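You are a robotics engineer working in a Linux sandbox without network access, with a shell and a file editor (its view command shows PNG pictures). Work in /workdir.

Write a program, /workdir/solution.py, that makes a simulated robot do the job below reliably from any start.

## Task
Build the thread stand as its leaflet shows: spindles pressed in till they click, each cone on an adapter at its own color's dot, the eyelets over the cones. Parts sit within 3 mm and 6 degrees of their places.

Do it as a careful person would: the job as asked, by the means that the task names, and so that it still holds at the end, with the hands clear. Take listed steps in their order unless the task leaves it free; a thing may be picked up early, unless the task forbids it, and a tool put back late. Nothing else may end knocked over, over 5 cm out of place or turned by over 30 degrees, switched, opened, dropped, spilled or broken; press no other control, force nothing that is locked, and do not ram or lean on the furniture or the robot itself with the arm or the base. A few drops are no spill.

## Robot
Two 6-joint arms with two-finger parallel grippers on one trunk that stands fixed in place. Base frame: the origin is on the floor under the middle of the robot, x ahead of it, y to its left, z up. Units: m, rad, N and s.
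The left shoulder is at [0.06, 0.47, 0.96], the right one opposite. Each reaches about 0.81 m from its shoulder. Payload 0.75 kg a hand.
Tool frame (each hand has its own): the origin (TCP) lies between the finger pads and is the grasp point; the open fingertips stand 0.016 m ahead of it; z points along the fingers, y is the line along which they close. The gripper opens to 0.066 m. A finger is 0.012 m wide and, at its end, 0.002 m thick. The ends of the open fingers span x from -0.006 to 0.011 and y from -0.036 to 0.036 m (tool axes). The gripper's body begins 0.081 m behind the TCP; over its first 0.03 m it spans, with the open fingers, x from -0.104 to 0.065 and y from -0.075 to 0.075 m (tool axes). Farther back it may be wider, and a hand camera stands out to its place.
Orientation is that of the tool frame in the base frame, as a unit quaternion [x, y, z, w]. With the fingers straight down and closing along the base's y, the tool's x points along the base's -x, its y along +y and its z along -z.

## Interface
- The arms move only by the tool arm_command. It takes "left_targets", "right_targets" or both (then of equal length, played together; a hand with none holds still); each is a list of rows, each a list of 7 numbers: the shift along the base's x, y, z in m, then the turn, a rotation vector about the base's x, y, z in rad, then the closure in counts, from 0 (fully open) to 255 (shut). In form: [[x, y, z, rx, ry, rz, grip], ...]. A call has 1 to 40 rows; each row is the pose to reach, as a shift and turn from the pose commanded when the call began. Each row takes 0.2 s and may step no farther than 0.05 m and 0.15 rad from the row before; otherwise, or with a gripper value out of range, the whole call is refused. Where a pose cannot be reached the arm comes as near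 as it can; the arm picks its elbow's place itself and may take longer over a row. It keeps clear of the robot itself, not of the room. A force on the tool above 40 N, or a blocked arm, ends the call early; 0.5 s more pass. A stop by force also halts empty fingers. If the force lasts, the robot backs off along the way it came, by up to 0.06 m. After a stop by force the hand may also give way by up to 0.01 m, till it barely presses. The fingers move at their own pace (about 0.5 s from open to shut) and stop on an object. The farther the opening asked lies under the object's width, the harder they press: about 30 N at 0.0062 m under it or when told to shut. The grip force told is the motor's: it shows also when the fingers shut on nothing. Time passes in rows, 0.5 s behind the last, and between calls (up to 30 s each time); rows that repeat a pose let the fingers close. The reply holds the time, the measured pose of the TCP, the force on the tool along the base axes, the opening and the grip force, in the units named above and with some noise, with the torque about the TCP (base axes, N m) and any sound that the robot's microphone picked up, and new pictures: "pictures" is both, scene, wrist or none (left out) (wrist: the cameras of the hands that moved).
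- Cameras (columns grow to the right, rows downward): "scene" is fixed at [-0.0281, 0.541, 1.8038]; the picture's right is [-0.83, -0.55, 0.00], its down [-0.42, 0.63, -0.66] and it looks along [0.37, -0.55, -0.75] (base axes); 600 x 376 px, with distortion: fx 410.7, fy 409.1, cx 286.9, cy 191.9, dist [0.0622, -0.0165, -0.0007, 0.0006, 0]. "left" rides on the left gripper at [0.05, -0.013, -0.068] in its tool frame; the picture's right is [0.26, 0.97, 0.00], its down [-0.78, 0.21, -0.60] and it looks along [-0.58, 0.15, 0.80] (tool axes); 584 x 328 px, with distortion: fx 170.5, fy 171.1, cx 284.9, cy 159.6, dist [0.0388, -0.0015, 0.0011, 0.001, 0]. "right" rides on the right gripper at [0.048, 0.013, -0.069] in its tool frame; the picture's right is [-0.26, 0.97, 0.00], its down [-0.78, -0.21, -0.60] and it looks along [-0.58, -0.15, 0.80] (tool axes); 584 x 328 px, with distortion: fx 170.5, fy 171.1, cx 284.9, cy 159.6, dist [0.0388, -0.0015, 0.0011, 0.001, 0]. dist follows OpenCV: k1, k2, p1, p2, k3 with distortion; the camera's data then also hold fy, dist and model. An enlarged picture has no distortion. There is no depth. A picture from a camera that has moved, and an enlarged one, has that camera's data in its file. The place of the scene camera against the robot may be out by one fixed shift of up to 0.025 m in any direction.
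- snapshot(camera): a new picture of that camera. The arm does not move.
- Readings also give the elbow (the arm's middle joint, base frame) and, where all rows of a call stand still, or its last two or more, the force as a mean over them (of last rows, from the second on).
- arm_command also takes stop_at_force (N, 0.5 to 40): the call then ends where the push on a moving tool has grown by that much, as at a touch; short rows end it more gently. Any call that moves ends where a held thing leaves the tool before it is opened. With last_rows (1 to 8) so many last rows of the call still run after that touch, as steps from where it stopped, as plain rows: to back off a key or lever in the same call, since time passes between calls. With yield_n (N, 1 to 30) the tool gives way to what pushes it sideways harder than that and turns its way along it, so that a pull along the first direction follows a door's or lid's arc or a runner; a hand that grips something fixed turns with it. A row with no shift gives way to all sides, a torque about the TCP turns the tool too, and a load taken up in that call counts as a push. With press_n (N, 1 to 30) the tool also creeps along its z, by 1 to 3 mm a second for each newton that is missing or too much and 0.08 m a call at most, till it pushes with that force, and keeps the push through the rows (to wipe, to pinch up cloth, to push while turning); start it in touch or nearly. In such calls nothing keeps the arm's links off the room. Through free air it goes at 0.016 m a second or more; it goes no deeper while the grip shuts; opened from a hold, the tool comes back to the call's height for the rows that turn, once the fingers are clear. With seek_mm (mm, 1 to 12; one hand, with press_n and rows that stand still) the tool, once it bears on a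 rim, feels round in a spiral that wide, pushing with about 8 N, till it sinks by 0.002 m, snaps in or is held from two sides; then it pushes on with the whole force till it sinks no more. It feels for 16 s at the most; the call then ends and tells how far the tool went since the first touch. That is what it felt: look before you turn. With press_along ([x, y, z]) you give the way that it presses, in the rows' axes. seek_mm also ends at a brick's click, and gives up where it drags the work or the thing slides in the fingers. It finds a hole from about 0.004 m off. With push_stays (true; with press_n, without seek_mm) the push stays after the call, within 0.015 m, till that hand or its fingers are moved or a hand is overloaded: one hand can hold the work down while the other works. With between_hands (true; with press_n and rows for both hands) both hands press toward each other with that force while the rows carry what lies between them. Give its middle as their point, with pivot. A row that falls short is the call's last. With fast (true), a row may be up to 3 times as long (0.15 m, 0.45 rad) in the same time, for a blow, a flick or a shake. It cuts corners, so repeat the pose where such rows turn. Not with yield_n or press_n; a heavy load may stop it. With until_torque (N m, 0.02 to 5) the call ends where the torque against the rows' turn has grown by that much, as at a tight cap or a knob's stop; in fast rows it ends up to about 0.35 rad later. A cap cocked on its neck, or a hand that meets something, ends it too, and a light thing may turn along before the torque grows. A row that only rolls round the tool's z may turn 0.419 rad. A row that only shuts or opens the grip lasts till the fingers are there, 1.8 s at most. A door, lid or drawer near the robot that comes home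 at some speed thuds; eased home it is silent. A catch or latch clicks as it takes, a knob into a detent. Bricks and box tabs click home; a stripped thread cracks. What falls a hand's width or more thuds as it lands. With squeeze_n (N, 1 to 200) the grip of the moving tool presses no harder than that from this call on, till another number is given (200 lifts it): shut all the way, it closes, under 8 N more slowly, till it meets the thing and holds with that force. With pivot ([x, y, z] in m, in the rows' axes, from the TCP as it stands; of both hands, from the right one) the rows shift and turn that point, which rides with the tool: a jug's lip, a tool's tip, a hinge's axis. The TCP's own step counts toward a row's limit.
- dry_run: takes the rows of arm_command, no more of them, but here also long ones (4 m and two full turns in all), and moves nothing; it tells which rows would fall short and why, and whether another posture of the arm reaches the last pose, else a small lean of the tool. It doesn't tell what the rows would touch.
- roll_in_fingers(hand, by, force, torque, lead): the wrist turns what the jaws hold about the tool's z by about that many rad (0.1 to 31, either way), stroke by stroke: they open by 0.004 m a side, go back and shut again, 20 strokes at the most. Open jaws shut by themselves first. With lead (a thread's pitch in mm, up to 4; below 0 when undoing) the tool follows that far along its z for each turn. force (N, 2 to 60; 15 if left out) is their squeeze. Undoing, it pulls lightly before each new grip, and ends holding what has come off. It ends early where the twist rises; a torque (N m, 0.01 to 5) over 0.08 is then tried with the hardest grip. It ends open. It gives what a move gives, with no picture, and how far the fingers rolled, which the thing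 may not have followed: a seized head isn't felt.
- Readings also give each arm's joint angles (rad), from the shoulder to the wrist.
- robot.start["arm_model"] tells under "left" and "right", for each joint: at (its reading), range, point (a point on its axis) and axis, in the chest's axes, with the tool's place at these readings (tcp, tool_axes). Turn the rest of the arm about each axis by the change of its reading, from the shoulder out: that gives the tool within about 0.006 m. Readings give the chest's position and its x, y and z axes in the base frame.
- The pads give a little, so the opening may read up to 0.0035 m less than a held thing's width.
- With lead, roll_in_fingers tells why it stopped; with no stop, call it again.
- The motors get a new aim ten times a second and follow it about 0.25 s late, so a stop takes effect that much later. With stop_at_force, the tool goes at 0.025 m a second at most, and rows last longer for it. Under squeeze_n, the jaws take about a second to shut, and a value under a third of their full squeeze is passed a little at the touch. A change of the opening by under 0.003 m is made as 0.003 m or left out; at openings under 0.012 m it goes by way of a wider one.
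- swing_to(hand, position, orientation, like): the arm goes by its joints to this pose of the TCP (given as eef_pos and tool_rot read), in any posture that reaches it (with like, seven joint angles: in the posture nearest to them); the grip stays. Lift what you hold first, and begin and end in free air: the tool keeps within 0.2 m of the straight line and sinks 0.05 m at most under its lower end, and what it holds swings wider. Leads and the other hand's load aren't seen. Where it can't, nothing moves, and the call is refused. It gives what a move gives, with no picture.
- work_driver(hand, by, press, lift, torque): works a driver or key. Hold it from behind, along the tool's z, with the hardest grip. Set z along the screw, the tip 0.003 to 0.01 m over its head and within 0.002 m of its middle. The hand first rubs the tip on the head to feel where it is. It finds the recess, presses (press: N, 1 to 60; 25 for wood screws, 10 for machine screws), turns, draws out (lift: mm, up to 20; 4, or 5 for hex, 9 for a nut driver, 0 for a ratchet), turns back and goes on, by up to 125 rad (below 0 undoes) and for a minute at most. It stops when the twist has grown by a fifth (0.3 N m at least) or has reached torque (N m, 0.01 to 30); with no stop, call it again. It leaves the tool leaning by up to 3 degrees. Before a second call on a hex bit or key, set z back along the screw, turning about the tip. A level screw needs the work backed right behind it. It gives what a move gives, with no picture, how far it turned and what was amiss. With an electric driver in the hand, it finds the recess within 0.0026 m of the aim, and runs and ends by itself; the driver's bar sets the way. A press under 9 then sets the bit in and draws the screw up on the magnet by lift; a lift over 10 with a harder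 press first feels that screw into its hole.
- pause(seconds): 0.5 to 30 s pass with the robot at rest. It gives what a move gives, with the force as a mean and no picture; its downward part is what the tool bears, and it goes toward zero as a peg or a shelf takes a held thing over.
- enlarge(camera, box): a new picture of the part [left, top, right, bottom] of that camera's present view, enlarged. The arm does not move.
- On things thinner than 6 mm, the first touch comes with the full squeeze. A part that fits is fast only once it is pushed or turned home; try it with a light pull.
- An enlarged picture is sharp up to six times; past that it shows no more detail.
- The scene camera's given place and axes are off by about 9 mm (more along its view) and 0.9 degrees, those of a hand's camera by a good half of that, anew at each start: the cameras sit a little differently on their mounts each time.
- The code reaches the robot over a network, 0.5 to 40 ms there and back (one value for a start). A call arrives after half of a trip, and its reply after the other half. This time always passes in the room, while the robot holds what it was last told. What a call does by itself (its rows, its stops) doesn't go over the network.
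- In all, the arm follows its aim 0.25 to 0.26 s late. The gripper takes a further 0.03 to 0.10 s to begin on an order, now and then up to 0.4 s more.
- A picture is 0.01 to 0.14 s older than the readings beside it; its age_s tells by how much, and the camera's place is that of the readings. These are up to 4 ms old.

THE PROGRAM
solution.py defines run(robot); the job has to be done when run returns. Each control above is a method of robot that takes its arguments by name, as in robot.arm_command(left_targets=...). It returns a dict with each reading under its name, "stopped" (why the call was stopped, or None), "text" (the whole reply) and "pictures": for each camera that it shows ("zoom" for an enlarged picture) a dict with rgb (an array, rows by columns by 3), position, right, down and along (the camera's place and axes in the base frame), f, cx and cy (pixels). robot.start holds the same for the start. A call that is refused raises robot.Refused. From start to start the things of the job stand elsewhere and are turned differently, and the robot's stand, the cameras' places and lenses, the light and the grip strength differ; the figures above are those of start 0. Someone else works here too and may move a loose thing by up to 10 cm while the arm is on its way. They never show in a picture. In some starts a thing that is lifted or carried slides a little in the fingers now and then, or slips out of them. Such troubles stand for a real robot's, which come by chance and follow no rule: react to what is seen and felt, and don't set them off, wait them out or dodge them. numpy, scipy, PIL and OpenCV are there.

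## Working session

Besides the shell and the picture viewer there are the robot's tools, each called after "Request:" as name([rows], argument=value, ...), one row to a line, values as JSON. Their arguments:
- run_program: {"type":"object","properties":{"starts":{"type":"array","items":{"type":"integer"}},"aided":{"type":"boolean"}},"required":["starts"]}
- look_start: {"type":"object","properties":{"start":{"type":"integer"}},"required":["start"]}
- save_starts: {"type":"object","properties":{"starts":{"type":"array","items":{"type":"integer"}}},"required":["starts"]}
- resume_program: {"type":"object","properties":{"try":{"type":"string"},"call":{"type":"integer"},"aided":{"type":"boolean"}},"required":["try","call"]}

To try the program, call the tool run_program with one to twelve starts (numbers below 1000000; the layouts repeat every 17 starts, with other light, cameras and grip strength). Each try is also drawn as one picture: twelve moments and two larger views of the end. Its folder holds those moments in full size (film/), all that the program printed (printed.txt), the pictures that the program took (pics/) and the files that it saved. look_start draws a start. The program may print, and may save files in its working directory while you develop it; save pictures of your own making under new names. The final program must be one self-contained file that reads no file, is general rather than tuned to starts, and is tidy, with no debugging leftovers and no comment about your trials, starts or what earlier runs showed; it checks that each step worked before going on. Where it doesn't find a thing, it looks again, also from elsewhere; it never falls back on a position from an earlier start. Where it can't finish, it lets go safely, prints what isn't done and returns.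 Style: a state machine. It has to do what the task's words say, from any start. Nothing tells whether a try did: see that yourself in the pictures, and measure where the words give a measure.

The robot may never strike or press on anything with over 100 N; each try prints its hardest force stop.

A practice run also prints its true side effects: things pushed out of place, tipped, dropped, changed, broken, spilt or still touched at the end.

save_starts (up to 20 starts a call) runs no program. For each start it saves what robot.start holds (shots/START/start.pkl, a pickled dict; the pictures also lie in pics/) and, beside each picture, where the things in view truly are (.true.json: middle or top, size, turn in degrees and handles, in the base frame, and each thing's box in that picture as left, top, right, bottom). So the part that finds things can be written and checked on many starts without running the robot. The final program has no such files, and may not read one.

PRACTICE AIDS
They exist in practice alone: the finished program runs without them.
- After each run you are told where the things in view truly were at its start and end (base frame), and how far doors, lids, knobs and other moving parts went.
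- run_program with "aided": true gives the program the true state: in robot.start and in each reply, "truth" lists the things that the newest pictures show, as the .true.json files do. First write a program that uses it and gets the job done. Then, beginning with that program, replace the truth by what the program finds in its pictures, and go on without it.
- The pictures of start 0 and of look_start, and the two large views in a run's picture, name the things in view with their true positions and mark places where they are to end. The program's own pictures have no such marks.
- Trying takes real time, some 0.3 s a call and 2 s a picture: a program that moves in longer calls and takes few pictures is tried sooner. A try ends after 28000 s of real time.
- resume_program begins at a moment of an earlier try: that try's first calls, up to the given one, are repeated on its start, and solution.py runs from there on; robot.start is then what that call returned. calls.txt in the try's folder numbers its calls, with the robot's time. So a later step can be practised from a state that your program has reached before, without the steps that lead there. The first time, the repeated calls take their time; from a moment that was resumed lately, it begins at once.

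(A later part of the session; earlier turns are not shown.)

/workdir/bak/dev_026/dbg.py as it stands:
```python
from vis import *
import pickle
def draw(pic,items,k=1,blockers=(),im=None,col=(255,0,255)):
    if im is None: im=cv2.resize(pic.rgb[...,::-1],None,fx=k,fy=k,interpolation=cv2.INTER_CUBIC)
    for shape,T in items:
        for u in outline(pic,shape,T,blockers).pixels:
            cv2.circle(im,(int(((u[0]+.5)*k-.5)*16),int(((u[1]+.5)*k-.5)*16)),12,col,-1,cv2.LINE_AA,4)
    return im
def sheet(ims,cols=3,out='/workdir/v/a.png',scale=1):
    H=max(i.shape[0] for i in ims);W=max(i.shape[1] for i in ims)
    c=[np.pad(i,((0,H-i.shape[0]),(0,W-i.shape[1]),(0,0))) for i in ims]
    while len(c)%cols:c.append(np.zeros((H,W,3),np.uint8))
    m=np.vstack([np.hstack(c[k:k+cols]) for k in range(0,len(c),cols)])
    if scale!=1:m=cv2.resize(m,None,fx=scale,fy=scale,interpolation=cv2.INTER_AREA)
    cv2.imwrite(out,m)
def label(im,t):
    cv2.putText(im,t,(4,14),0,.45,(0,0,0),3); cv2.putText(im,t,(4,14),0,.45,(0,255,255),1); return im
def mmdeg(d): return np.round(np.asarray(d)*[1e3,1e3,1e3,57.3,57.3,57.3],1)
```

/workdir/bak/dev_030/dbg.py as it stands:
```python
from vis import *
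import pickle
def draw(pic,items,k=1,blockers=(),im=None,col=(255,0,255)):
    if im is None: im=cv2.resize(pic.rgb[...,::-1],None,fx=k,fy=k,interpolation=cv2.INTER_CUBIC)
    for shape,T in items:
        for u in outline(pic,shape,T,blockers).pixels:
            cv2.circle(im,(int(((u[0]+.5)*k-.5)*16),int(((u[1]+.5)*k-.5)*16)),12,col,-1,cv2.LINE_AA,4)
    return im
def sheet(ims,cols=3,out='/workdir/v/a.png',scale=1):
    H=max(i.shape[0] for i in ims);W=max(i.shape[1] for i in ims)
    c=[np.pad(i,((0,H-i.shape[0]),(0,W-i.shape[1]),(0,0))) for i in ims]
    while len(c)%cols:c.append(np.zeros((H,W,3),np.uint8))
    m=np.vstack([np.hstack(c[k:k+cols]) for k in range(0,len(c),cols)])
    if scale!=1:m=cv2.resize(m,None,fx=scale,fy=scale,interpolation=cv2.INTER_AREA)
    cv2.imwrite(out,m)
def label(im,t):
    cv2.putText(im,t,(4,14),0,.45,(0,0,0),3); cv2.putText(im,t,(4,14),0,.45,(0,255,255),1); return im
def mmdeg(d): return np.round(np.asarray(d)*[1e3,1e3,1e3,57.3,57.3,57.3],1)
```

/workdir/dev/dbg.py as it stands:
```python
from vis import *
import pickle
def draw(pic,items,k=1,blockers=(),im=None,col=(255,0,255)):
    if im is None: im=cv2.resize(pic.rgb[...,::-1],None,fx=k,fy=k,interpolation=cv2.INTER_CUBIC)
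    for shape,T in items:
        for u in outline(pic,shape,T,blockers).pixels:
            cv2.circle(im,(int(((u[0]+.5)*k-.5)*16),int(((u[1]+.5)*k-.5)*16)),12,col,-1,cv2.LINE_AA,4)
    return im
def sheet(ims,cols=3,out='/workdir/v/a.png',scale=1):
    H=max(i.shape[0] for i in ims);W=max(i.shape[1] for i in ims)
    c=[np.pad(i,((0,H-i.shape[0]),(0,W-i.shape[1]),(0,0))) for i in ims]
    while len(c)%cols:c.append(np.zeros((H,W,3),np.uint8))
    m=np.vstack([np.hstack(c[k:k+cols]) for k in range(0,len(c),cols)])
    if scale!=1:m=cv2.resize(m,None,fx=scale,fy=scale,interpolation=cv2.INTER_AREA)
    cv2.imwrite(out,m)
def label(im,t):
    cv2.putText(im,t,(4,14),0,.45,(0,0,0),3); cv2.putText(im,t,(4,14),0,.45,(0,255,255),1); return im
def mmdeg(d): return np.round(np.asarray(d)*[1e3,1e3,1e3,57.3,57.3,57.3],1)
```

```bash
cd /workdir/dev; python lg.py 032_start189 140 215 | cut -c1-700; python lg.py 032_start200 140 340 | cut -c1-900; python lg.py 032_start195 500 900 | cut -c1-1500; python lg.py 032_start199 | cut -c1-700
```

```text
/workdir/runs/032_start189  | 140 LINE_ s23.0/2.0 23.1/1.9 16.3/1.0 13.7/0.3 9.0/0.2 3.5/0.3 | 153 PRESS P10:0.1 1.2/0.1 P15:0.1 1.1/0.3 <160 heard: snap> P20:1.3* | 163 CHECK 0.3/0.1
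164 PICK spindle L:h2 w4/18 l90 c3.9 t102 xlspin xlspin xlspin xlspin xlspin !! pick: the spindle is not in the hand as it was
177 RECOV xlspin xlspin xlspin xlspin xlspin | 186 SET_D xlspin xlspin xlspin xlspin xlspin !! set_down: the spindle is not in the hand as it was
189 RECOV | 196 SET_D xlspin xlspin xlspin xlspin xlspin !! set_down: the spindle is not in the hand as it was
199 RECOV xsthim xlspin xlspin xlspin xlspin xlspin | 208 SET_D xlspin xlspin xlspin xlspin xlspin !! set_down: the spindle is not in the hand as it was
211 RECOV
/workdir/runs/032_start200  | 144 PRESS P10:0.2 0.9/0.4 P15:0.3 0.7/0.4 P20:2.8 -1.9/0.0 P24:6.6 -8.9/0.8 P28:3.4 -12.4/0.8 P31:3.4 -15.9/0.9 | 161 CHECK 1.4/0.1 s1.5/0.1 1.5/0.1 s1.5/0.1 !! check_seat: the spindle is not home
167 RECOV | 167 PRESS R:h31 w11/25 l-15 c0.6 t0 P10:0.6 1.0/0.5 P15:0.1 0.8/0.4 P20:3.3 -1.7/0.3 P24:6.2 -7.9/0.7 P28:5.6 -13.8/1.0 P31:2.1 -15.7/0.9 | 191 CHECK 1.4/0.3 s1.5/0.3 1.5/0.4 s1.5/0.4 !! check_seat: the spindle is not home
197 RECOV
197 SURVE xsthim xsthim | 218 PRESS R:h32 w11/25 l-15 c0.6 t0 P10:0.6 1.4/0.3 P15:0.2 1.1/0.2 P20:2.5 -0.6/0.2 P24:6.1 -7.0/0.6 P28:5.9 -12.6/0.8 P31:3.5 -16.1/0.8 | 242 CHECK 1.2/0.2 s1.4/0.3 1.5/0.3 s1.5/0.3 !! check_seat: the spindle is not home
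248 RECOV
248 SURVE xsthim | 269 PRESS R:h33 w11/25 l-15 c0.6 t0 P10:0.6 1.3/0.2 P15:0.5 1.0/0.2 P20:3.8 -2.7/0.4 P24:4.4 -7.2/0.5 P28:4.5 -11.7/0.6 P31:4.0 -15.7/0.7 | 293 CHECK 1.2/0.1 s1.4/0.2 1.5/0.2 s1.5/0.2 !! check_seat: the spindle is not home
299 RECOV
299 SURVE xsthim xsthim | 320 PRESS R:h32 w11/25 l-15 c0.6 t0 P10:0.5 1.2/0.4 P15:0.1 0.9/0.5 P20:4.2 -1.8/0.5 P24:6.8 -9.0/1.1 P28:1.7 -10.7/1.0 <341 heard: snap> P31:5.0*
/workdir/runs/032_start195  | 505 LINE_ s37.3/1.5 44.7/1.0 44.4/2.7 43.9/4.6 41.3/4.0 41.1/4.5 41.4/3.0 39.9/2.5 39.5/2.5 39.2/0.6 38.9/1.7 38.3/2.3 38.2/2.6 37.9/2.7 32.7/4.0 31.2/3.8 31.6/5.1 31.6/6.4 32.0/7.6 32.5/7.9 32.3/7.8 33.1/6.1 34.1/4.5 35.3/3.0 35.9/2.2 36.3/5.3 36.6/5.5 37.0/5.2 37.6/4.2 38.1/3.4 38.4/3.4 38.8/3.2 39.3/2.7 39.1/2.5 39.5/2.6 39.4/1.4 39.7/0.8 40.1/0.6 40.6/0.3 40.5/0.4 40.2/0.7 40.2/1.2 40.2/0.9 40.2/0.8 40.2/0.5 40.0/1.0 39.9/0.8 40.2/0.8 38.6/1.8 38.2/1.9 30.2/3.6 30.8/2.8 30.5/3.3 29.3/2.6 28.8/3.9 27.8/5.3 27.6/6.3 27.2/5.4 !! line_up: the mast does not go on
622 RECOV xsleaf xsthim | 633 SET_D
640 PICK mast R:h122 w24/38 l90 c5.8 t94 | 649 LINE_ s51.3/7.2 51.4/7.7 34.5/2.0 35.1/0.9 34.5/0.4 34.4/0.4 34.4/0.4 34.3/0.3 34.6/1.4 35.6/1.5 34.6/2.1 34.6/2.2 34.5/2.5 34.8/0.4 35.0/0.7 34.7/1.5 34.5/2.2 34.4/2.5 34.6/1.7 34.8/2.4 34.7/3.1 34.7/3.4 35.1/1.4 34.6/0.3 34.5/0.6 34.5/0.7 34.3/1.1 35.3/2.7 34.9/0.8 34.8/2.1 34.5/3.1 34.3/3.7 35.1/1.2 34.4/2.1 34.3/2.7 35.1/1.3 34.2/0.7 34.3/1.6 34.2/1.8 33.9/1.9 !! line_up: the mast does not go on
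731 RECOV xsleaf xsthim | 741 SET_D xrrack
748 PICK mast R:h106 w24/34 l45 c6.5 t90 <756 stopped in row 5 (right hand): the held thing left the tool; the comma> !! pick: the right hand was stopped
756 RECOV
756 SURVE xsleaf xlthim
778 PICK mast R:h106 w24/34 l45 c6.5 t90 | 787 LINE_ s46.0/1.9 xrbase 46.2/1.8 35.5/1.4 35.2/0.5 31.2/0.4 24.3/1.1 | 800 PRESS P6:0.2 0.6/1.4 | 807 CHECK 0.1/0.4 s0.1/0.5
809 PICK bar R:h20 w32/42 l15 c3.0 t0 | 820 SET_D
826 PICK bar R:h20 w32/42 l15 c2.8 t0 | 835 LINE_ s35.3/5.5 34.9/4.8 21.6/2.0 20.8/0.8 20.7/0.6 16.2/0.6 10.3/0.6 | 850 PRESS P5:-0.0 0.5/0.3 | 856 CHECK 0.5/0.3 | 857 FINIS
/workdir/runs/032_start199  | 0 CALIB
6 SURVE
27 PICK spindle R:h41 w11/25 l60 c1.3 t0 | 37 LINE_ s27.0/4.4 28.2/4.4 17.5/2.3 14.1/1.4 14.2/1.9 14.1/1.3 12.9/1.0 13.5/0.3 10.1/0.3 4.4/0.3 | 59 PRESS P10:0.2 1.4/0.1 P15:0.1 1.3/0.2 <66 heard: snap> P20:1.0* | 69 CHECK 0.3/0.1
70 PICK spindle L:h16 w11/25 l-60 c1.0 t71 | 80 HAND_ R:h50 w11/25 l30 c1.4 t60 | 95 LINE_ s29.2/4.4 29.2/4.4 13.3/2.8 14.0/2.1 13.1/1.8 14.9/1.0 15.0/0.9 9.1/0.2 3.9/0.1 | 114 PRESS P10:0.2 1.2/0.2 <119 heard: snap> P15:1.0* | 122 CHECK 0.3/0.1
123 PICK spindle L:h2 w4/18 l90 c2.3 t102 | 135 HAND_ R:h40 w11/25 l15 c0.9 t69 | 148 LINE_ s28.1/3.1 28.2/3.1 11.7/4.6 13.1/1.6 14.0/1.5 14.4/1.0 12.9/1.1 12.6/0.1 9.0/0.3 2.1/0.3 | 169 PRESS P10:0.3 1.3/0.3 P15:0.5 1.0/0.4 <175 heard: snap> P20:5.2* | 178 CHECK 0.4/0.1
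179 PICK spindle L:h2 w4/18 l90 c2.3 t103 | 190 HAND_ R:h40 w11/25 l15 c0.9 t69 | 205 LINE_ s27.2/1.9 27.3/1.8 13.1/1.3 16.1/1.0 13.7/1.2 15.0/1.9 15.4/1.9 13.2/2.4 11.2/2.2 11.2/1.9 14.4/1.2 12.4/1.9 14.6/0.8 14.3/0.8 14.4/2.0 13.2/2.4 11.2/2.8 11.4/3.0 12.7/2.2 14.9/0.2 14.7/0.9 14.2/1.2 10.2/0.7 4.7/0.3 | 254 PRESS P10:-0.1 1.3/0.3 P15:0.3 1.1/0.3 <261 heard: snap> P20:1.3* | 264 CHECK 0.3/0.0
265 PICK adapter R:h19 w22/36 l30 c1.3 t0 | 274 LINE_ s78.1/2.1 77.6/2.0 65.1/2.9 64.1/0.6 58.7/0.8 54.4/0.3 47.3/0.3 | 289 PRESS P4:0.5 0.2/0.6 | 299 CHECK 0.0/0.4
300 PICK adapter R:h19 w22/36 l30 c1.3 t0 | 310 LINE_ s78.1/1.2 78.1/1.0 63.5/2.4 64.0/0.6 58.9/0.7 52.6/0.4 | 323 PRESS P4:0.3 0.2/0.5 | 332 CHECK -0.0/0.5
333 PICK adapter R:h19 w22/36 l15 c1.2 t0 | 342 LINE_ s75.3/0.9 75.3/0.9 63.1/3.2 64.6/2.7 62.3/2.1 62.3/0.3 58.0/0.4 54.7/0.5 45.6/0.5 | 361 PRESS P4:0.9 0.0/0.4 | 371 CHECK -0.0/0.3
372 PICK adapter R:h19 w22/36 l15 c1.2 t0 | 381 LINE_ s73.4/3.0 73.4/2.9 66.7/1.6 65.5/1.1 58.6/0.7 54.2/0.4 45.9/0.2 | 396 PRESS P4:0.1 0.1/0.5 | 406 CHECK -0.2/0.3
407 PICK red cone R:h56 w34/48 l45 c0.4 t0 | 416 LINE_ s75.5/2.7 75.5/2.7 60.3/1.3 64.7/1.8 65.3/1.1 62.2/1.4 53.0/2.0 | 431 PRESS P4:0.0 0.7/0.6 | 441 CHECK 0.3/0.0 s0.3/0.0 0.3/0.0 s1.1/0.8
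447 PICK yellow cone R:h55 w34/48 l30 c0.4 t0 | 457 LINE_ s73.6/0.3 73.6/0.3 64.8/2.7 63.8/0.8 59.2/0.8 52.8/0.9 | 470 PRESS P4:0.0 0.1/1.3 | 480 CHECK 0.1/0.6
481 PICK green cone R:h55 w34/48 l30 c0.4 t0 | 490 LINE_ s72.1/1.4 72.0/1.1 66.4/2.7 63.7/2.4 63.3/2.0 63.9/1.0 58.1/1.4 55.2/0.6 49.4/0.7 | 509 PRESS P4:0.0 0.6/1.2 | 519 CHECK 0.2/0.3
520 PICK blue cone R:h55 w34/48 l15 c0.5 t0 | 531 LINE_ s76.6/0.9 75.7/1.2 62.3/1.7 62.5/1.9 62.6/0.9 59.0/1.0 52.5/1.2 | 546 PRESS P4:0.6 0.2/1.4 | 556 CHECK 0.0/0.8
557 PICK mast R:h99 w24/38 l60 c1.6 t0 | 566 LINE_ s45.9/2.4 45.9/2.4 35.5/1.8 36.4/2.3 35.3/0.1 31.1/0.3 30.5/1.4 30.5/1.8 30.6/2.1 33.3/1.1 30.9/1.3 30.8/2.1 30.5/2.3 36.4/1.1 35.0/1.7 34.5/1.5 35.1/0.9 31.7/0.7 31.1/1.6 31.1/1.6 31.1/1.8 34.7/1.9 36.7/3.8 34.7/1.0 31.7/1.5 31.7/1.8 31.6/2.2 31.5/2.2 34.9/2.4 35.5/2.1 34.8/1.9 35.4/2.3 31.8/1.8 32.0/1.5 31.9/1.3 31.8/1.3 36.0/1.6 31.1/0.9 25.8/1.1 | 645 PRESS P6:0.7 4.7/1.9 P12:-0.7 5.5/1.9 P18:0.5 4.9/1.9 P24:0.0 4.9/2.0 | 659 CHECK 1.0/0.0 s-2.9/0.1 -2.2/0.1 s-2.3/0.0
665 PICK bar R:h18 w32/42 l45 c4.1 t0 | 674 LINE_ s28.2/5.4 27.3/6.7 22.1/0.3 17.0/0.6 11.3/0.7 | 685 PRESS P5:-0.0 1.2/1.4 P10:0.1 1.4/2.2 P16:0.1 1.4/2.6 P22:0.1 1.4/2.7 | 697 CHECK 0.1/0.3 | 698 FINIS
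```

```bash
cd /workdir/dev; cat ov.py; ls ../runs/032_start195/ov | tr '\n' ' ' | cut -c900-1900; grep -n "call 495\|call 505" ../runs/032_start195/log.txt; awk '/== call 49[0-9] PICK/,/#530/' ../runs/032_start195/log.txt | cut -c1-210
```

```text
"""ov.py RUN COLS SCALE n n n... (or a-b) -> v/a.png"""
import sys,glob,cv2
from dbg import sheet
run=sorted(glob.glob(f'/workdir/runs/{sys.argv[1]}*'))[0]; fs=[]
for a in sys.argv[4:]:
    lo,hi=(a.split('-')*2)[:2]
    fs+=[f for f in sorted(glob.glob(run+'/ov/*.jpg')) if int(lo)<=int(f.split('/')[-1][:-4])<=int(hi)]
ims=[cv2.imread(f) for f in fs]; ims=[cv2.resize(i,None,fx=600/i.shape[1],fy=600/i.shape[1],interpolation=cv2.INTER_AREA) if i.shape[1]>600 and len(ims)>2 else i for i in ims]
sheet(ims,int(sys.argv[2]),scale=float(sys.argv[3]))
.jpg 285.jpg 287.jpg 293.jpg 297.jpg 298.jpg 301.jpg 303.jpg 307.jpg 309.jpg 310.jpg 311.jpg 312.jpg 314.jpg 316.jpg 318.jpg 320.jpg 328.jpg 332.jpg 333.jpg 336.jpg 338.jpg 342.jpg 344.jpg 345.jpg 346.jpg 347.jpg 349.jpg 351.jpg 353.jpg 355.jpg 361.jpg 365.jpg 368.jpg 370.jpg 375.jpg 377.jpg 378.jpg 379.jpg 380.jpg 382.jpg 384.jpg 386.jpg 393.jpg 397.jpg 400.jpg 402.jpg 406.jpg 408.jpg 409.jpg 410.jpg 411.jpg 413.jpg 415.jpg 417.jpg 419.jpg 426.jpg 430.jpg 433.jpg 435.jpg 439.jpg 441.jpg 442.jpg 443.jpg 444.jpg 446.jpg 448.jpg 450.jpg 452.jpg 459.jpg 463.jpg 466.jpg 468.jpg 472.jpg 474.jpg 476.jpg 477.jpg 479.jpg 481.jpg 483.jpg 485.jpg 492.jpg 496.jpg 499.jpg 501.jpg 505.jpg 507.jpg 509.jpg 510.jpg 512.jpg 514.jpg 516.jpg 518.jpg 520.jpg 522.jpg 524.jpg 526.jpg 528.jpg 530.jpg 532.jpg 534.jpg 536.jpg 538.jpg 540.jpg 542.jpg 544.jpg 546.jpg 548.jpg 550.jpg 552.jpg 554.jpg 556.jpg 558.jpg 560.jpg 562.jpg 564.jpg 566.jpg 568.jpg 570.jpg 572.jpg 574.jpg 576.jpg 578.jpg 580.jpg 582.jpg 584.
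1176:== call 495 CHECK_SEAT blue cone done 11 wall 835 cpu 107
1201:== call 505 LINE_UP mast done 12 wall 852 cpu 111
== call 496 PICK mast done 12 wall 836 cpu 108
      GRIP right h78 w24/38 l30 c1.4 at [ 0.38 -0.03  0.99] tilt 0
#497 r 36 rows g67  F[-2.  -5.6 -2.4] w48.5  
      travel 3 legs miss [ 0.1 -2.4 -0.3 -0.1  0.3 -0. ] q[ 1.16  0.43  1.1  -0.47  1.41  1.13] off[ 0.22 -0.01 -0.01 -0.2  -0.57  2.51] st[0.54 1.27 0.76 0.8  1.44 1.26]
#498 r 2 rows g108  F[-0.7 -2.2 -2.1] w38.5  
   #499 right base sh0.62 cov0.95 sup99 d[-1.3  0.6 -0.3  0.  -0.1 -0.3]
   #499 right bar sh0.59 cov0.94 sup99 d[-0.4 -0.4 -0.7 -0.1 -0.1  0.1]
   #499 right yellow cone sh0.69 cov0.99 sup28 d[-0.2 -0.2 -0.1 -0.6  0.2  0.2]
   #499 right blue cone sh0.45 cov1.00 sup27 d[-0.1 -0.1  0.2 -0.  -0.1 -0.2]
   #499 right green cone sh0.62 cov0.90 sup25 d[ 0.  -0.1  0.2  0.3 -0.3 -0.6]
   #499 right mast sh0.76 cov0.91 sup170 d[ 0.1 -0.1  0.2 -0.  -0.1  0. ]
#500 r 6 rows g108  F[0.3 0.  0.8] w38.5  
      glide miss [ 0.8  1.1 -0.3  0.1 -0.1  0.2]
   #501 right mast sh0.70 cov0.91 sup173 d[ 0.1  0.7  0.3 -0.1 -0.1  0.1]
#502 r 7 rows g108  F[ 0.7  0.3 -0.4] w38.5  
      glide miss [-0.4  0.9 -1.1 -0.3  0.1 -0.1]
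#503 r 2 rows g255  F[ 1.2  3.1 -0.7] w23.2  
#504 r 7 rows g255  F[ 0.5  2.1 -1.6] w23.0  
      glide miss [-0.3  1.7 -1.7  0.3  0.2  0.2]
   #505 right mast sh0.59 cov0.76 sup129 d[-5.  -3.8  6.7 -8.4  0.4 -2.4]
== call 505 LINE_UP mast done 12 wall 852 cpu 111
#506 r 36 rows g255  F[0.9 0.1 0. ] w23.0  
      travel 3 legs miss [ 2.  -1.9  4.1  0.1 -0.7 -0.3] q[ 0.45  0.35  1.17 -0.08  1.25  0.33] off[ 0.27 -0.08 -0.   -0.01 -0.74  2.5 ] st[0.53 1.17 0.85 0.52 1.56 1.19]
   #507 right mast sh0.55 cov0.86 sup102 d[ 0.7 -2.8  4.3 -2.  -0.1  1.2]
   #509 scene base sh0.65 cov0.99 sup73 d[ 0.  0. -0. -0.  0.  0.]
   #509 scene mast sh0.85 cov0.42 sup124 d[ 5.6  9.5  3.1 -1.1  0.4 -4. ]
      sight scene h37.3 miss[-1.28 -0.69] tilt[-0.3  0.6  1. ] sd2.37
   #510 right base sh0.76 cov0.95 sup57 d[-2.  -8.5 -1.   1.2  0.3 -1.1]
   #510 right mast sh0.48 cov0.90 sup117 d[ 0.3 -0.2 -0.5  0.2  0.   0.2]
      sight right h44.7 miss[-0.57 -0.81] tilt[0.7 1.4 0.8] sd0.77
#511 r 11 rows g255  F[4.8 1.  6.7] w23.0  
      stroke miss [ 0.2 -0.8  9.9  0.4 -0.9 -0. ] trim [ 0.89 10.06 10.47  0.73 -5.89  1.03]
   #512 right base sh0.74 cov0.95 sup54 d[ 0.   0.3  0.  -0.   0.  -0. ]
   #512 right mast sh0.52 cov0.87 sup129 d[-0.8  0.5  0.7  0.   0.1 -0.5]
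      sight right h44.4 miss[ 2.21 -1.49] tilt[-0.1 -0.9  0.3] sd0.75
#513 r 11 rows g255  F[4.  0.7 9.6] w23.0  
      stroke miss [ 1.3 -1.8  9.6  0.6 -1.4  0.1] trim [ 2.75 18.28 10.05  1.35 -0.35  2.79]
   #514 right base sh0.74 cov0.96 sup52 d[0.1 0.1 0.  0.  0.  0. ]
   #514 right mast sh0.52 cov0.87 sup129 d[-0.7  0.1  0.8 -0.4 -0.  -0.4]
      sight right h43.9 miss[ 4.03 -2.29] tilt[-0.  -1.9  0.1] sd0.69
#515 r 11 rows g255  F[ 4.3  0.8 12.5] w23.0  
      stroke miss [ 1.6 -2.7  8.9  0.5 -1.2 -0.3] trim [ 5.   24.18 10.79  1.91  2.55  2.39]
   #516 right base sh0.74 cov0.96 sup53 d[-0.1 -0.1 -0.1  0.  -0.  -0. ]
   #516 right mast sh0.54 cov0.90 sup132 d[-0.2 -2.2  1.1  0.2  0.1  0. ]
      sight right h41.3 miss[ 3.51 -2.02] tilt[ 0.6 -1.2 -0.1] sd0.66
#517 r 11 rows g255  F[ 4.1  1.1 11.7] w23.0  
      stroke miss [ 1.1 -1.7  6.5  0.2 -0.9  0.1] trim [ 6.24 27.72 12.09  2.65  3.73  4.04]
   #518 right base sh0.75 cov0.96 sup52 d[-0.  -0.  -0.1  0.  -0.   0. ]
   #518 right mast sh0.57 cov0.89 sup137 d[-0.3  0.5  1.2 -0.8  0.1 -0.2]
      sight right h41.1 miss[ 3.9  -2.25] tilt[-0.1 -1.8  0.2] sd0.64
#519 r 11 rows g255  F[ 4.6 -0.1 13.2] w23.0  
      stroke miss [ 0.9 -1.7  6.2  0.  -0.8 -0.2] trim [ 6.65 30.78 13.72  5.26  3.82  2.99]
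   #520 right base sh0.74 cov0.96 sup51 d[-0.1 -0.  -0.   0.  -0.  -0. ]
   #520 right mast sh0.54 cov0.91 sup132 d[ 0.3  0.3  0.1 -0.   0.   0.2]
      sight right h41.4 miss[ 2.56 -1.6 ] tilt[ 0.2 -0.9 -0.3] sd0.69
#521 r 11 rows g255  F[ 4.3 -0.1 13.8] w23.0  
      stroke miss [ 1.6 -0.8  6.1  0.3 -0.5 -0.2] trim [ 7.61 31.43 19.2   5.19  1.28  2.92]
   #522 right base sh0.74 cov0.96 sup53 d[ 0.1  0.   0.1 -0.   0.   0. ]
   #522 right mast sh0.61 cov0.92 sup147 d[-0.6 -0.9  0.4  0.1 -0.  -0.3]
      sight right h39.9 miss[ 2.24 -1.09] tilt[-0.  -0.4  0.1] sd0.69
#523 r 4 rows g255  F[ 4.2  0.8 16.8] w23.0  
      sink 5 moved [ 0.1 -0.1 -0.1  0.4 -0.7 -0. ]
   #524 right base sh0.75 cov0.96 sup54 d[ 0.1  0.1  0.1 -0.   0.   0. ]
   #524 right mast sh0.61 cov0.92 sup149 d[-0.6 -0.7 -0.9  0.8 -0.2 -0.2]
      sight right h39.5 miss[ 2.32 -1.01] tilt[ 0.1 -0.4  0.2] sd0.69
#525 r 11 rows g255  F[ 3.3 -0.8 14.2] w23.0  
      stroke miss [ 0.7 -0.7  4.9  0.3 -0.7  0.1] trim [ 8.34 34.25 19.56  5.04  2.99  3.85]
   #526 right base sh0.78 cov0.96 sup51 d[-0.1 -0.   0.   0.  -0.  -0. ]
   #526 right mast sh0.63 cov0.94 sup152 d[-0.4 -1.4 -1.3  1.1 -0.1 -0.1]
      sight right h39.2 miss[-0.5   0.31] tilt[0.3 0.4 0.2] sd0.69
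#527 r 4 rows g255  F[ 4.1 -0.6 17.1] w23.0  
      sink 5 moved [-0.   0.   0.   0.3 -0.7  0. ]
   #528 right base sh0.80 cov0.96 sup51 d[-0.1 -0.1  0.   0.  -0.  -0. ]
   #528 right mast sh0.63 cov0.93 sup155 d[-0.6 -1.3 -1.7  1.3 -0.4 -0.2]
      sight right h38.9 miss[-1.45  0.81] tilt[0.5 1.  0.3] sd0.70
#529 r 4 rows g255  F[ 6.1  0.2 19.5] w23.0  
      sink 6 moved [ 1.7  0.5 -0.4  0.4 -0.8  0.1]
   #530 right base sh0.78 cov0.96 sup50 d[-0.2  0.1  0.  -0.  -0.  -0. ]
```

```bash
cd /workdir/dev; python ov.py 032_start189 3 0.85 165-177 && cp ../v/a.png ../v/c.png; python ov.py 032_start195 3 0.85 497-516
```

```text
(no output)
```

View /workdir/v/a.png

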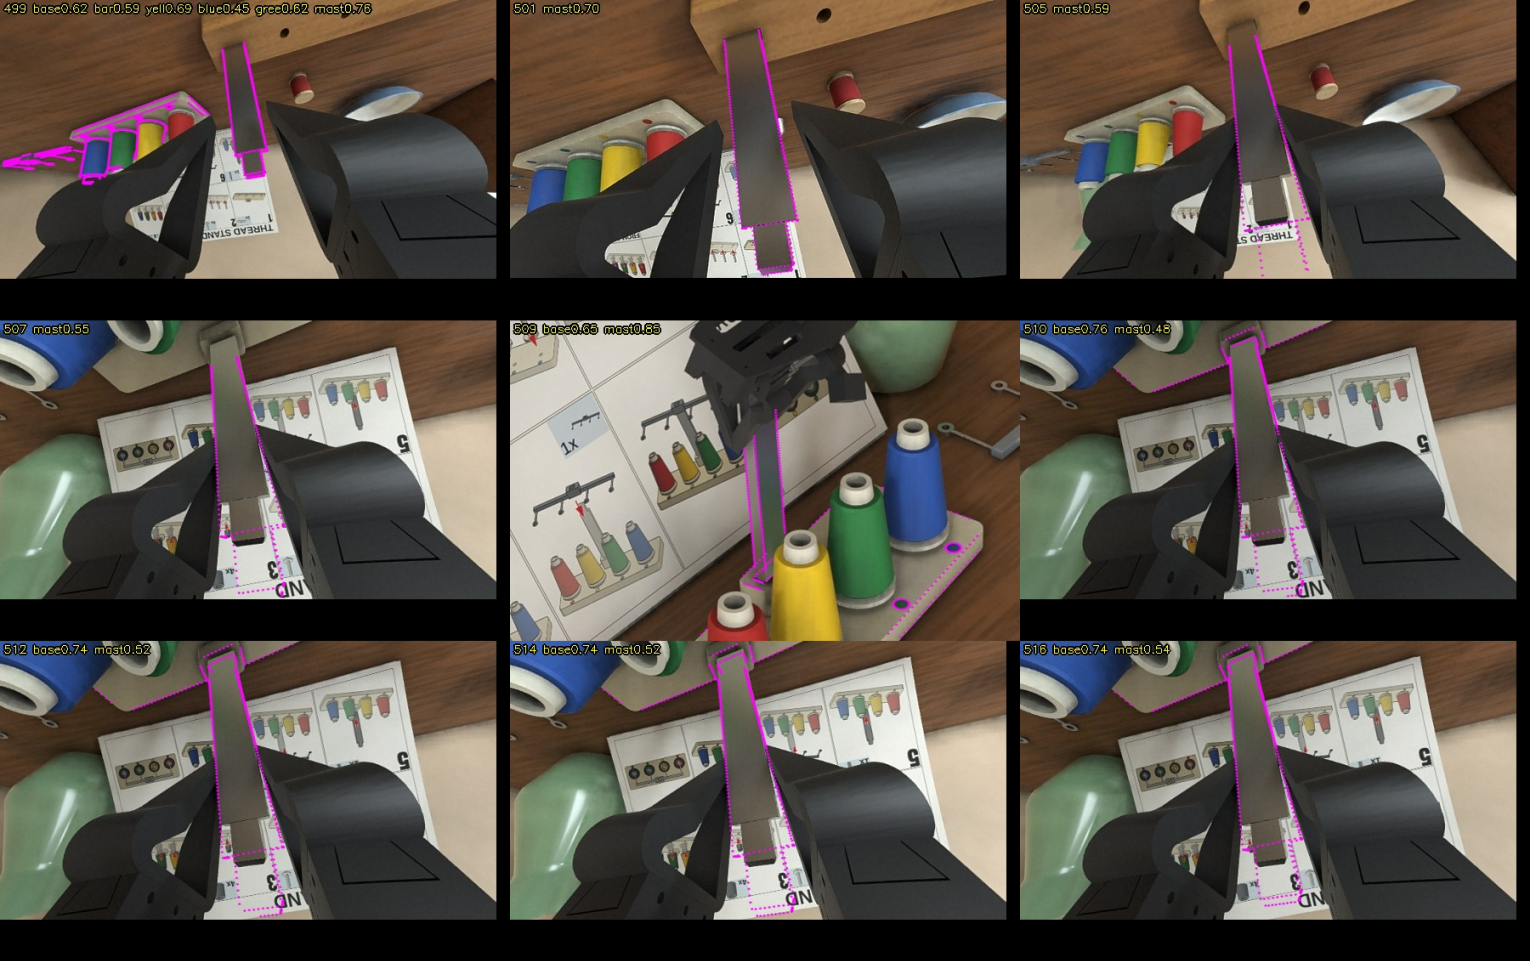

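View /workdir/v/c.png

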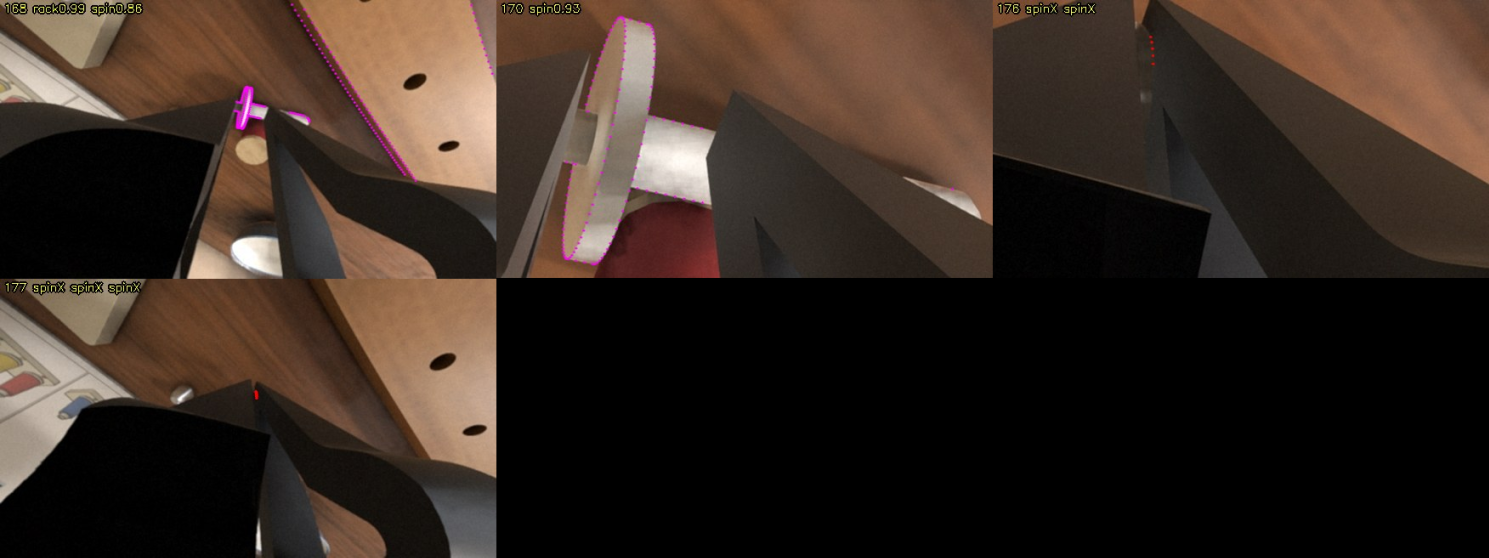

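```bash
cd /workdir/dev; python ov.py 032_start195 3 0.85 644-665 && cp ../v/a.png ../v/c.png; python ov.py 032_start199 3 0.85 566-573 579-585 659-664;  awk '/== call 649/,/#672/' ../runs/032_start195/log.txt | grep -v "base sh" | cut -c1-150;  awk '/== call 566/,/#587/' ../runs/032_start199/log.txt | grep -v "base sh" | cut -c1-150; cat rp.py
```

```text
== call 649 LINE_UP mast done 12 wall 1422 cpu 130
#650 r 40 rows g255  F[0.8 0.5 1.3] w23.0  
#651 r 3 rows g255  F[-0.7 -0.8 -1.2] w23.0  
      travel 3 legs miss [ 0.2 -0.9  0.6 -0.2  0.  -0.4] q[ 0.63  0.02  2.05 -2.19  0.62  2.31] off[-0.1  -0.17  0.13  0.38 -0.96  1.86] st[0.74 1.12 
   #652 right mast sh0.86 cov1.00 sup137 d[ 0.8  2.3  1.5  1.1 -1.  -0.2]
   #654 scene mast sh0.79 cov0.57 sup225 d[ 0.5  4.7 -6.7 -0.1 -3.1 -2.1]
      sight scene h51.3 miss[-4.56  5.54] tilt[0.2 1.1 2.8] sd1.44
   #655 right mast sh0.82 cov0.99 sup131 d[ 0.   0.1 -0.   0.  -0.1 -0. ]
      sight right h51.4 miss[-4.84  6.  ] tilt[0.3 1.2 2.7] sd1.42
#656 r 11 rows g255  F[0.3 0.9 2.2] w23.0  
      stroke miss [-0.2  0.7 -1.  -0.1  0.1  0.1] trim [-0.89 -1.52 -0.43  1.64  0.42 -0.6 ]
   #657 right mast sh0.87 cov0.99 sup140 d[ 0.5  0.9 -0.9  0.6 -0.7 -0.1]
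      sight right h34.5 miss[-1.66  1.17] tilt[ 0.   0.8 -0.3] sd1.88
#658 r 11 rows g255  F[ 0.9 -0.5  1.4] w23.0  
      stroke miss [-0.5  0.1 -0.3 -0.1  0.   0.2] trim [-0.35 -0.54 -1.88  4.79  2.06 -2.03]
   #659 right mast sh0.87 cov0.99 sup140 d[ 0.2  0.4 -0.2  0.2 -0.4 -0.1]
      sight right h35.1 miss[-0.93 -0.07] tilt[-0.2  0.3 -0. ] sd2.03
#660 r 4 rows g255  F[0.1 1.1 4.2] w23.0  
      sink 5 moved [ 0.3 -0.  -0.9  0.4 -0.6 -0. ]
   #661 right mast sh0.87 cov0.98 sup140 d[ 0.2  0.5 -0.6  0.3 -0.3 -0.1]
      sight right h34.5 miss[-0.07  0.42] tilt[ 0.1  0.  -0.2] sd2.13
#662 r 4 rows g255  F[ 0.1 -0.6  6.6] w23.0  
      sink 6 moved [ 0.6 -0.2 -0.3  0.2 -0.7 -0.1]
   #663 right mast sh0.87 cov0.99 sup140 d[ 0.2  1.  -1.8  0.9 -0.4 -0.1]
      sight right h34.4 miss[0.15 0.35] tilt[ 0.2  0.2 -0.4] sd2.23
#664 r 4 rows g255  F[-1.  -1.1  9.8] w23.0  
      sink 6 moved [ 0.1  0.1 -0.3  0.1 -0.8 -0.1]
   #665 right mast sh0.87 cov0.99 sup139 d[ 0.   1.2 -1.8  0.9 -0.3 -0.2]
      sight right h34.4 miss[0.03 0.42] tilt[ 0.2  0.3 -0.6] sd2.32
#666 r 4 rows g255  F[-0.4 -0.7 12.1] w23.0  
      sink 6 moved [ 0.9 -0.1 -0.4  0.5 -0.6 -0.1]
   #667 right mast sh0.89 cov0.99 sup140 d[-0.4  1.6 -2.   1.1 -0.2 -0.4]
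      sight right h34.3 miss[-0.06  0.26] tilt[ 0.2  0.6 -0.6] sd2.42
#668 r 11 rows g255  F[ 0.3 -0.5  1.4] w23.0  
      stroke miss [ 0.7 -1.3 -0.5 -0.1 -0.  -0.1] trim [ 1.26 -0.94 -2.4   7.02  1.85 -3.07]
   #669 right mast sh0.88 cov0.99 sup140 d[ 0.1  0.5 -0.5  0.3 -0.2 -0.1]
      sight right h34.6 miss[-0.33 -1.33] tilt[-0.2  0.2 -0.1] sd2.53
#670 r 11 rows g255  F[ 0.4 -0.4  2.6] w23.0  
      stroke miss [-0.4  0.9  0.5  0.2 -0.1 -0.1] trim [-0.39 -1.33 -1.68  4.23  0.2  -1.96]
   #671 right mast sh0.89 cov0.99 sup141 d[ 0.1  0.2 -0.1  0.1 -0.1 -0. ]
      sight right h35.6 miss[-0.71  1.31] tilt[-0.1 -0.  -0.1] sd2.58
#672 r 4 rows g255  F[-0.5 -1.3  4.4] w23.0  
== call 566 LINE_UP mast done 12 wall 1029 cpu 122
#567 r 19 rows g255  F[ 3.   2.  -0.5] w23.1  
      travel 3 legs miss [ 2.8 -1.7  0.4  0.2 -0.  -0.2] q[ 0.61  0.4   1.33 -0.92  0.71  1.21] off[ 1.27  0.35 -0.3  -1.4  -0.85 -0.79] st[0.93 0.97 
   #568 right mast sh0.83 cov0.89 sup175 d[ 0.3  0.2 -1.2  0.6  0.1  0.2]
   #570 scene mast sh0.75 cov0.91 sup77 d[ 0.9  1.2  0.9 -0.3  0.5 -0.3]
      sight scene h45.9 miss[ 1.61 -1.84] tilt[-0.1  0.5 -0.1] sd1.34
   #571 right mast sh0.83 cov0.88 sup175 d[ 0.   0.  -0.1  0.1  0.   0. ]
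      sight right h45.9 miss[ 1.53 -1.86] tilt[-0.1  0.5 -0. ] sd1.32
#572 r 11 rows g255  F[-0.2  0.2  1.5] w23.1  
      stroke miss [-1.7 -0.8  0.4  0.  -0.1  0.1] trim [ -0.58   6.75 -10.52   6.42   3.01  -7.2 ]
   #573 right mast sh0.82 cov0.88 sup173 d[ 0.1  0.1 -0.1  0.1  0.1  0. ]
      sight right h35.5 miss[-1.8  -0.39] tilt[0.3 0.1 0.1] sd1.78
#574 r 11 rows g255  F[ 1.2 -0.4  1.3] w23.1  
      stroke miss [-0.4  1.7  1.4  0.2  0.1  0.1] trim [-1.67  6.48 -7.3   1.86  1.6  -3.71]
   #575 right mast sh0.82 cov0.89 sup173 d[ 0. -0. -0. -0. -0.  0.]
      sight right h36.4 miss[-0.68  2.22] tilt[0.3 0.1 0. ] sd1.88
#576 r 11 rows g255  F[0.5 0.7 1. ] w23.1  
      stroke miss [-0.1  0.2  0.3 -0.3 -0.   0.1] trim [-2.05  6.33 -6.92  2.59  0.76 -2.31]
   #577 right mast sh0.82 cov0.87 sup174 d[0.  0.  0.  0.  0.1 0. ]
      sight right h35.3 miss[-0.13 -0.04] tilt[-0.1  0.   0.1] sd1.94
#578 r 4 rows g255  F[1.  0.1 1.3] w23.1  
      sink 5 moved [ 0.3  0.3 -4.3 -0.2 -0.1  0.2]
   #579 right mast sh0.82 cov0.87 sup173 d[ 0.1  0.1 -0.1  0.1 -0.   0. ]
      sight right h31.1 miss[0.15 0.23] tilt[-0.1  0.1  0.2] sd2.03
#580 r 4 rows g255  F[ 0.3 -0.3  4.6] w23.1  
      sink 6 moved [ 0.6  0.4 -0.6 -0.  -0.7  0.3]
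   #581 right mast sh0.80 cov0.89 sup170 d[ 0.   0.1 -0.7  0.4 -0.1  0. ]
      sight right h30.5 miss[1.18 0.78] tilt[ 0.  -0.1  0.3] sd2.15
#582 r 4 rows g255  F[1.7 0.3 7.8] w23.1  
      sink 6 moved [ 0.6 -0.  -0.1  0.1 -0.8 -0.1]
   #583 right mast sh0.80 cov0.89 sup170 d[-0.1  0.4 -1.5  1.  -0.2 -0.1]
      sight right h30.5 miss[1.44 1.14] tilt[0.3 0.2 0.3] sd2.26
#584 r 4 rows g255  F[ 0.5 -0.3 10.4] w23.1  
      sink 6 moved [ 0.3 -0.4 -0.  -0.  -0.7  0. ]
   #585 right mast sh0.79 cov0.87 sup167 d[-0.   0.2 -1.1  0.7 -0.2 -0. ]
      sight right h30.6 miss[1.73 1.13] tilt[0.5 0.3 0.3] sd2.36
#586 r 12 rows g255  F[1.7 1.  1. ] w23.1  
      stroke miss [ 0.2  0.4 -1.9 -0.1  0.1  0.2] trim [-1.92  5.39 -7.41  2.71  1.9  -1.88]
   #587 right mast sh0.81 cov0.89 sup171 d[ 0.2  0.2 -0.   0.  -0.1  0.1]
"""offline replay of recorded runs: replay(run,call) -> builder positioned at the state that holds that call"""
from harness import *
import harness,json
class Diverged(Exception): pass
class Replay(Rec):
    def __init__(s,d,n):
        s.d=d; s.n=n; s.Refused=Diverged
        s.calls={int(l.split()[0]):l.split()[3] for l in open(d+'/calls.txt') if l[0].isdigit()}
        pics=sorted((f for f in glob.glob(d+'/pics/*.png') if '/000_' not in f),key=lambda f:int(f.split('/')[-1].split('_')[0]))
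        s.pics=dict(zip([k for k,v in s.calls.items() if v!='arm_command'],pics))
        s.moves={m[0]:m for m in pickle.load(open(d+'/moves.pkl','rb'))[0]}
        s.lines={int(m[1]):(float(m[2])*1e-3,m[3]) for l in open(d+'/log.txt') if (m:=re.match(r'#(\d+) \w \d+ rows.* w(\S+) (.*)',l))}
    def data(s,n):
        f=s.pics[n]; return dict(json.load(open(f[:-4]+'.json')),rgb=cv2.imread(f)[...,::-1])
    def arm_command(s,**k):
        s.n+=1
        if s.n not in s.moves: raise Diverged(s.n)
        m=s.moves[s.n]; w,t=s.lines[s.n]
        return {m[1]+'_joint angles':m[3],m[1]+'_grip_width':w,m[1]+'_eef_pos':m[4],'stopped':m[6],'text':t.strip()}
    def snapshot(s,camera,box=None):
        s.n+=1
        if s.n not in s.pics: raise Diverged(s.n)
        return {'pictures':{camera:s.data(s.n),'zoom':s.data(s.n)}}
    enlarge=snapshot
def rdir(run): return sorted(glob.glob(f'/workdir/runs/{run}*'))[0]
def states(run):
    out={}
    for f in sorted(glob.glob(rdir(run)+'/st/*.pkl'),key=os.path.getmtime): out[int(f.split('/')[-1][:4])]=f
    return out
def at(run,call):
    S=states(run); n=max(k for k in S if k<call); R=Replay(rdir(run),n); return load(S[n],R),R
CASES=[]
def hook(R):
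    def measure(s,picture,thing,blockers,seen=None):
        picture.pose=s.pose; H,doubt=s.belief.relation(thing,s); doubt=1.5*doubt+thing.kind.model_doubt; T=thing.pose; P=s.pose
        f=M0(s,picture,thing,blockers,seen)
        if seen is None and picture.width<700: CASES.append(dict(run=R.d,n=R.n,cam=s.name,P=P,cast=picture.cast.copy(),kind=thing.kind,T=T,doubt=doubt,blockers=[b for b in blockers],ok=bool(f),on=type(thing.parent).__name__))
        return f
    Camera.measure=measure
M0=Camera.measure
def cases(run,call):
    B,R=at(run,call); hook(R); CASES.clear()
    try: B.advance()
    except Diverged as e: print('diverged',e)
    return list(CASES)
_R={}
def picture(c):
    if c['run'] not in _R: _R[c['run']]=Replay(c['run'],0)
    p=Picture(_R[c['run']].data(c['n'])); p.pose=c['P']; p.cast=c['cast']; return p
def refit(c,p=None,k=1):
    p=p or picture(c); f=fit(p,c['kind'].shape,c['kind'].paint,c['T'],c['doubt']*k,c['blockers']); d=gap(f.pose,c['T'])
    return p,f,d@np.linalg.solve(c['doubt']*k,d)
def show(c,p,f,chi):
    im=draw(p,[(c['kind'].shape,c['T'])],blockers=c['blockers'],col=(0,0,255)); im=draw(p,[(c['kind'].shape,f.pose)],blockers=c['blockers'],im=im,col=(0,255,0))
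    return label(im,f"{c['run'][-3:]}#{c['n']} {c['kind'].name} {c['ok']} sh{f.share:.2f} cov{f.cover:.2f} sup{f.support:.0f} chi{chi:.0f}")
```

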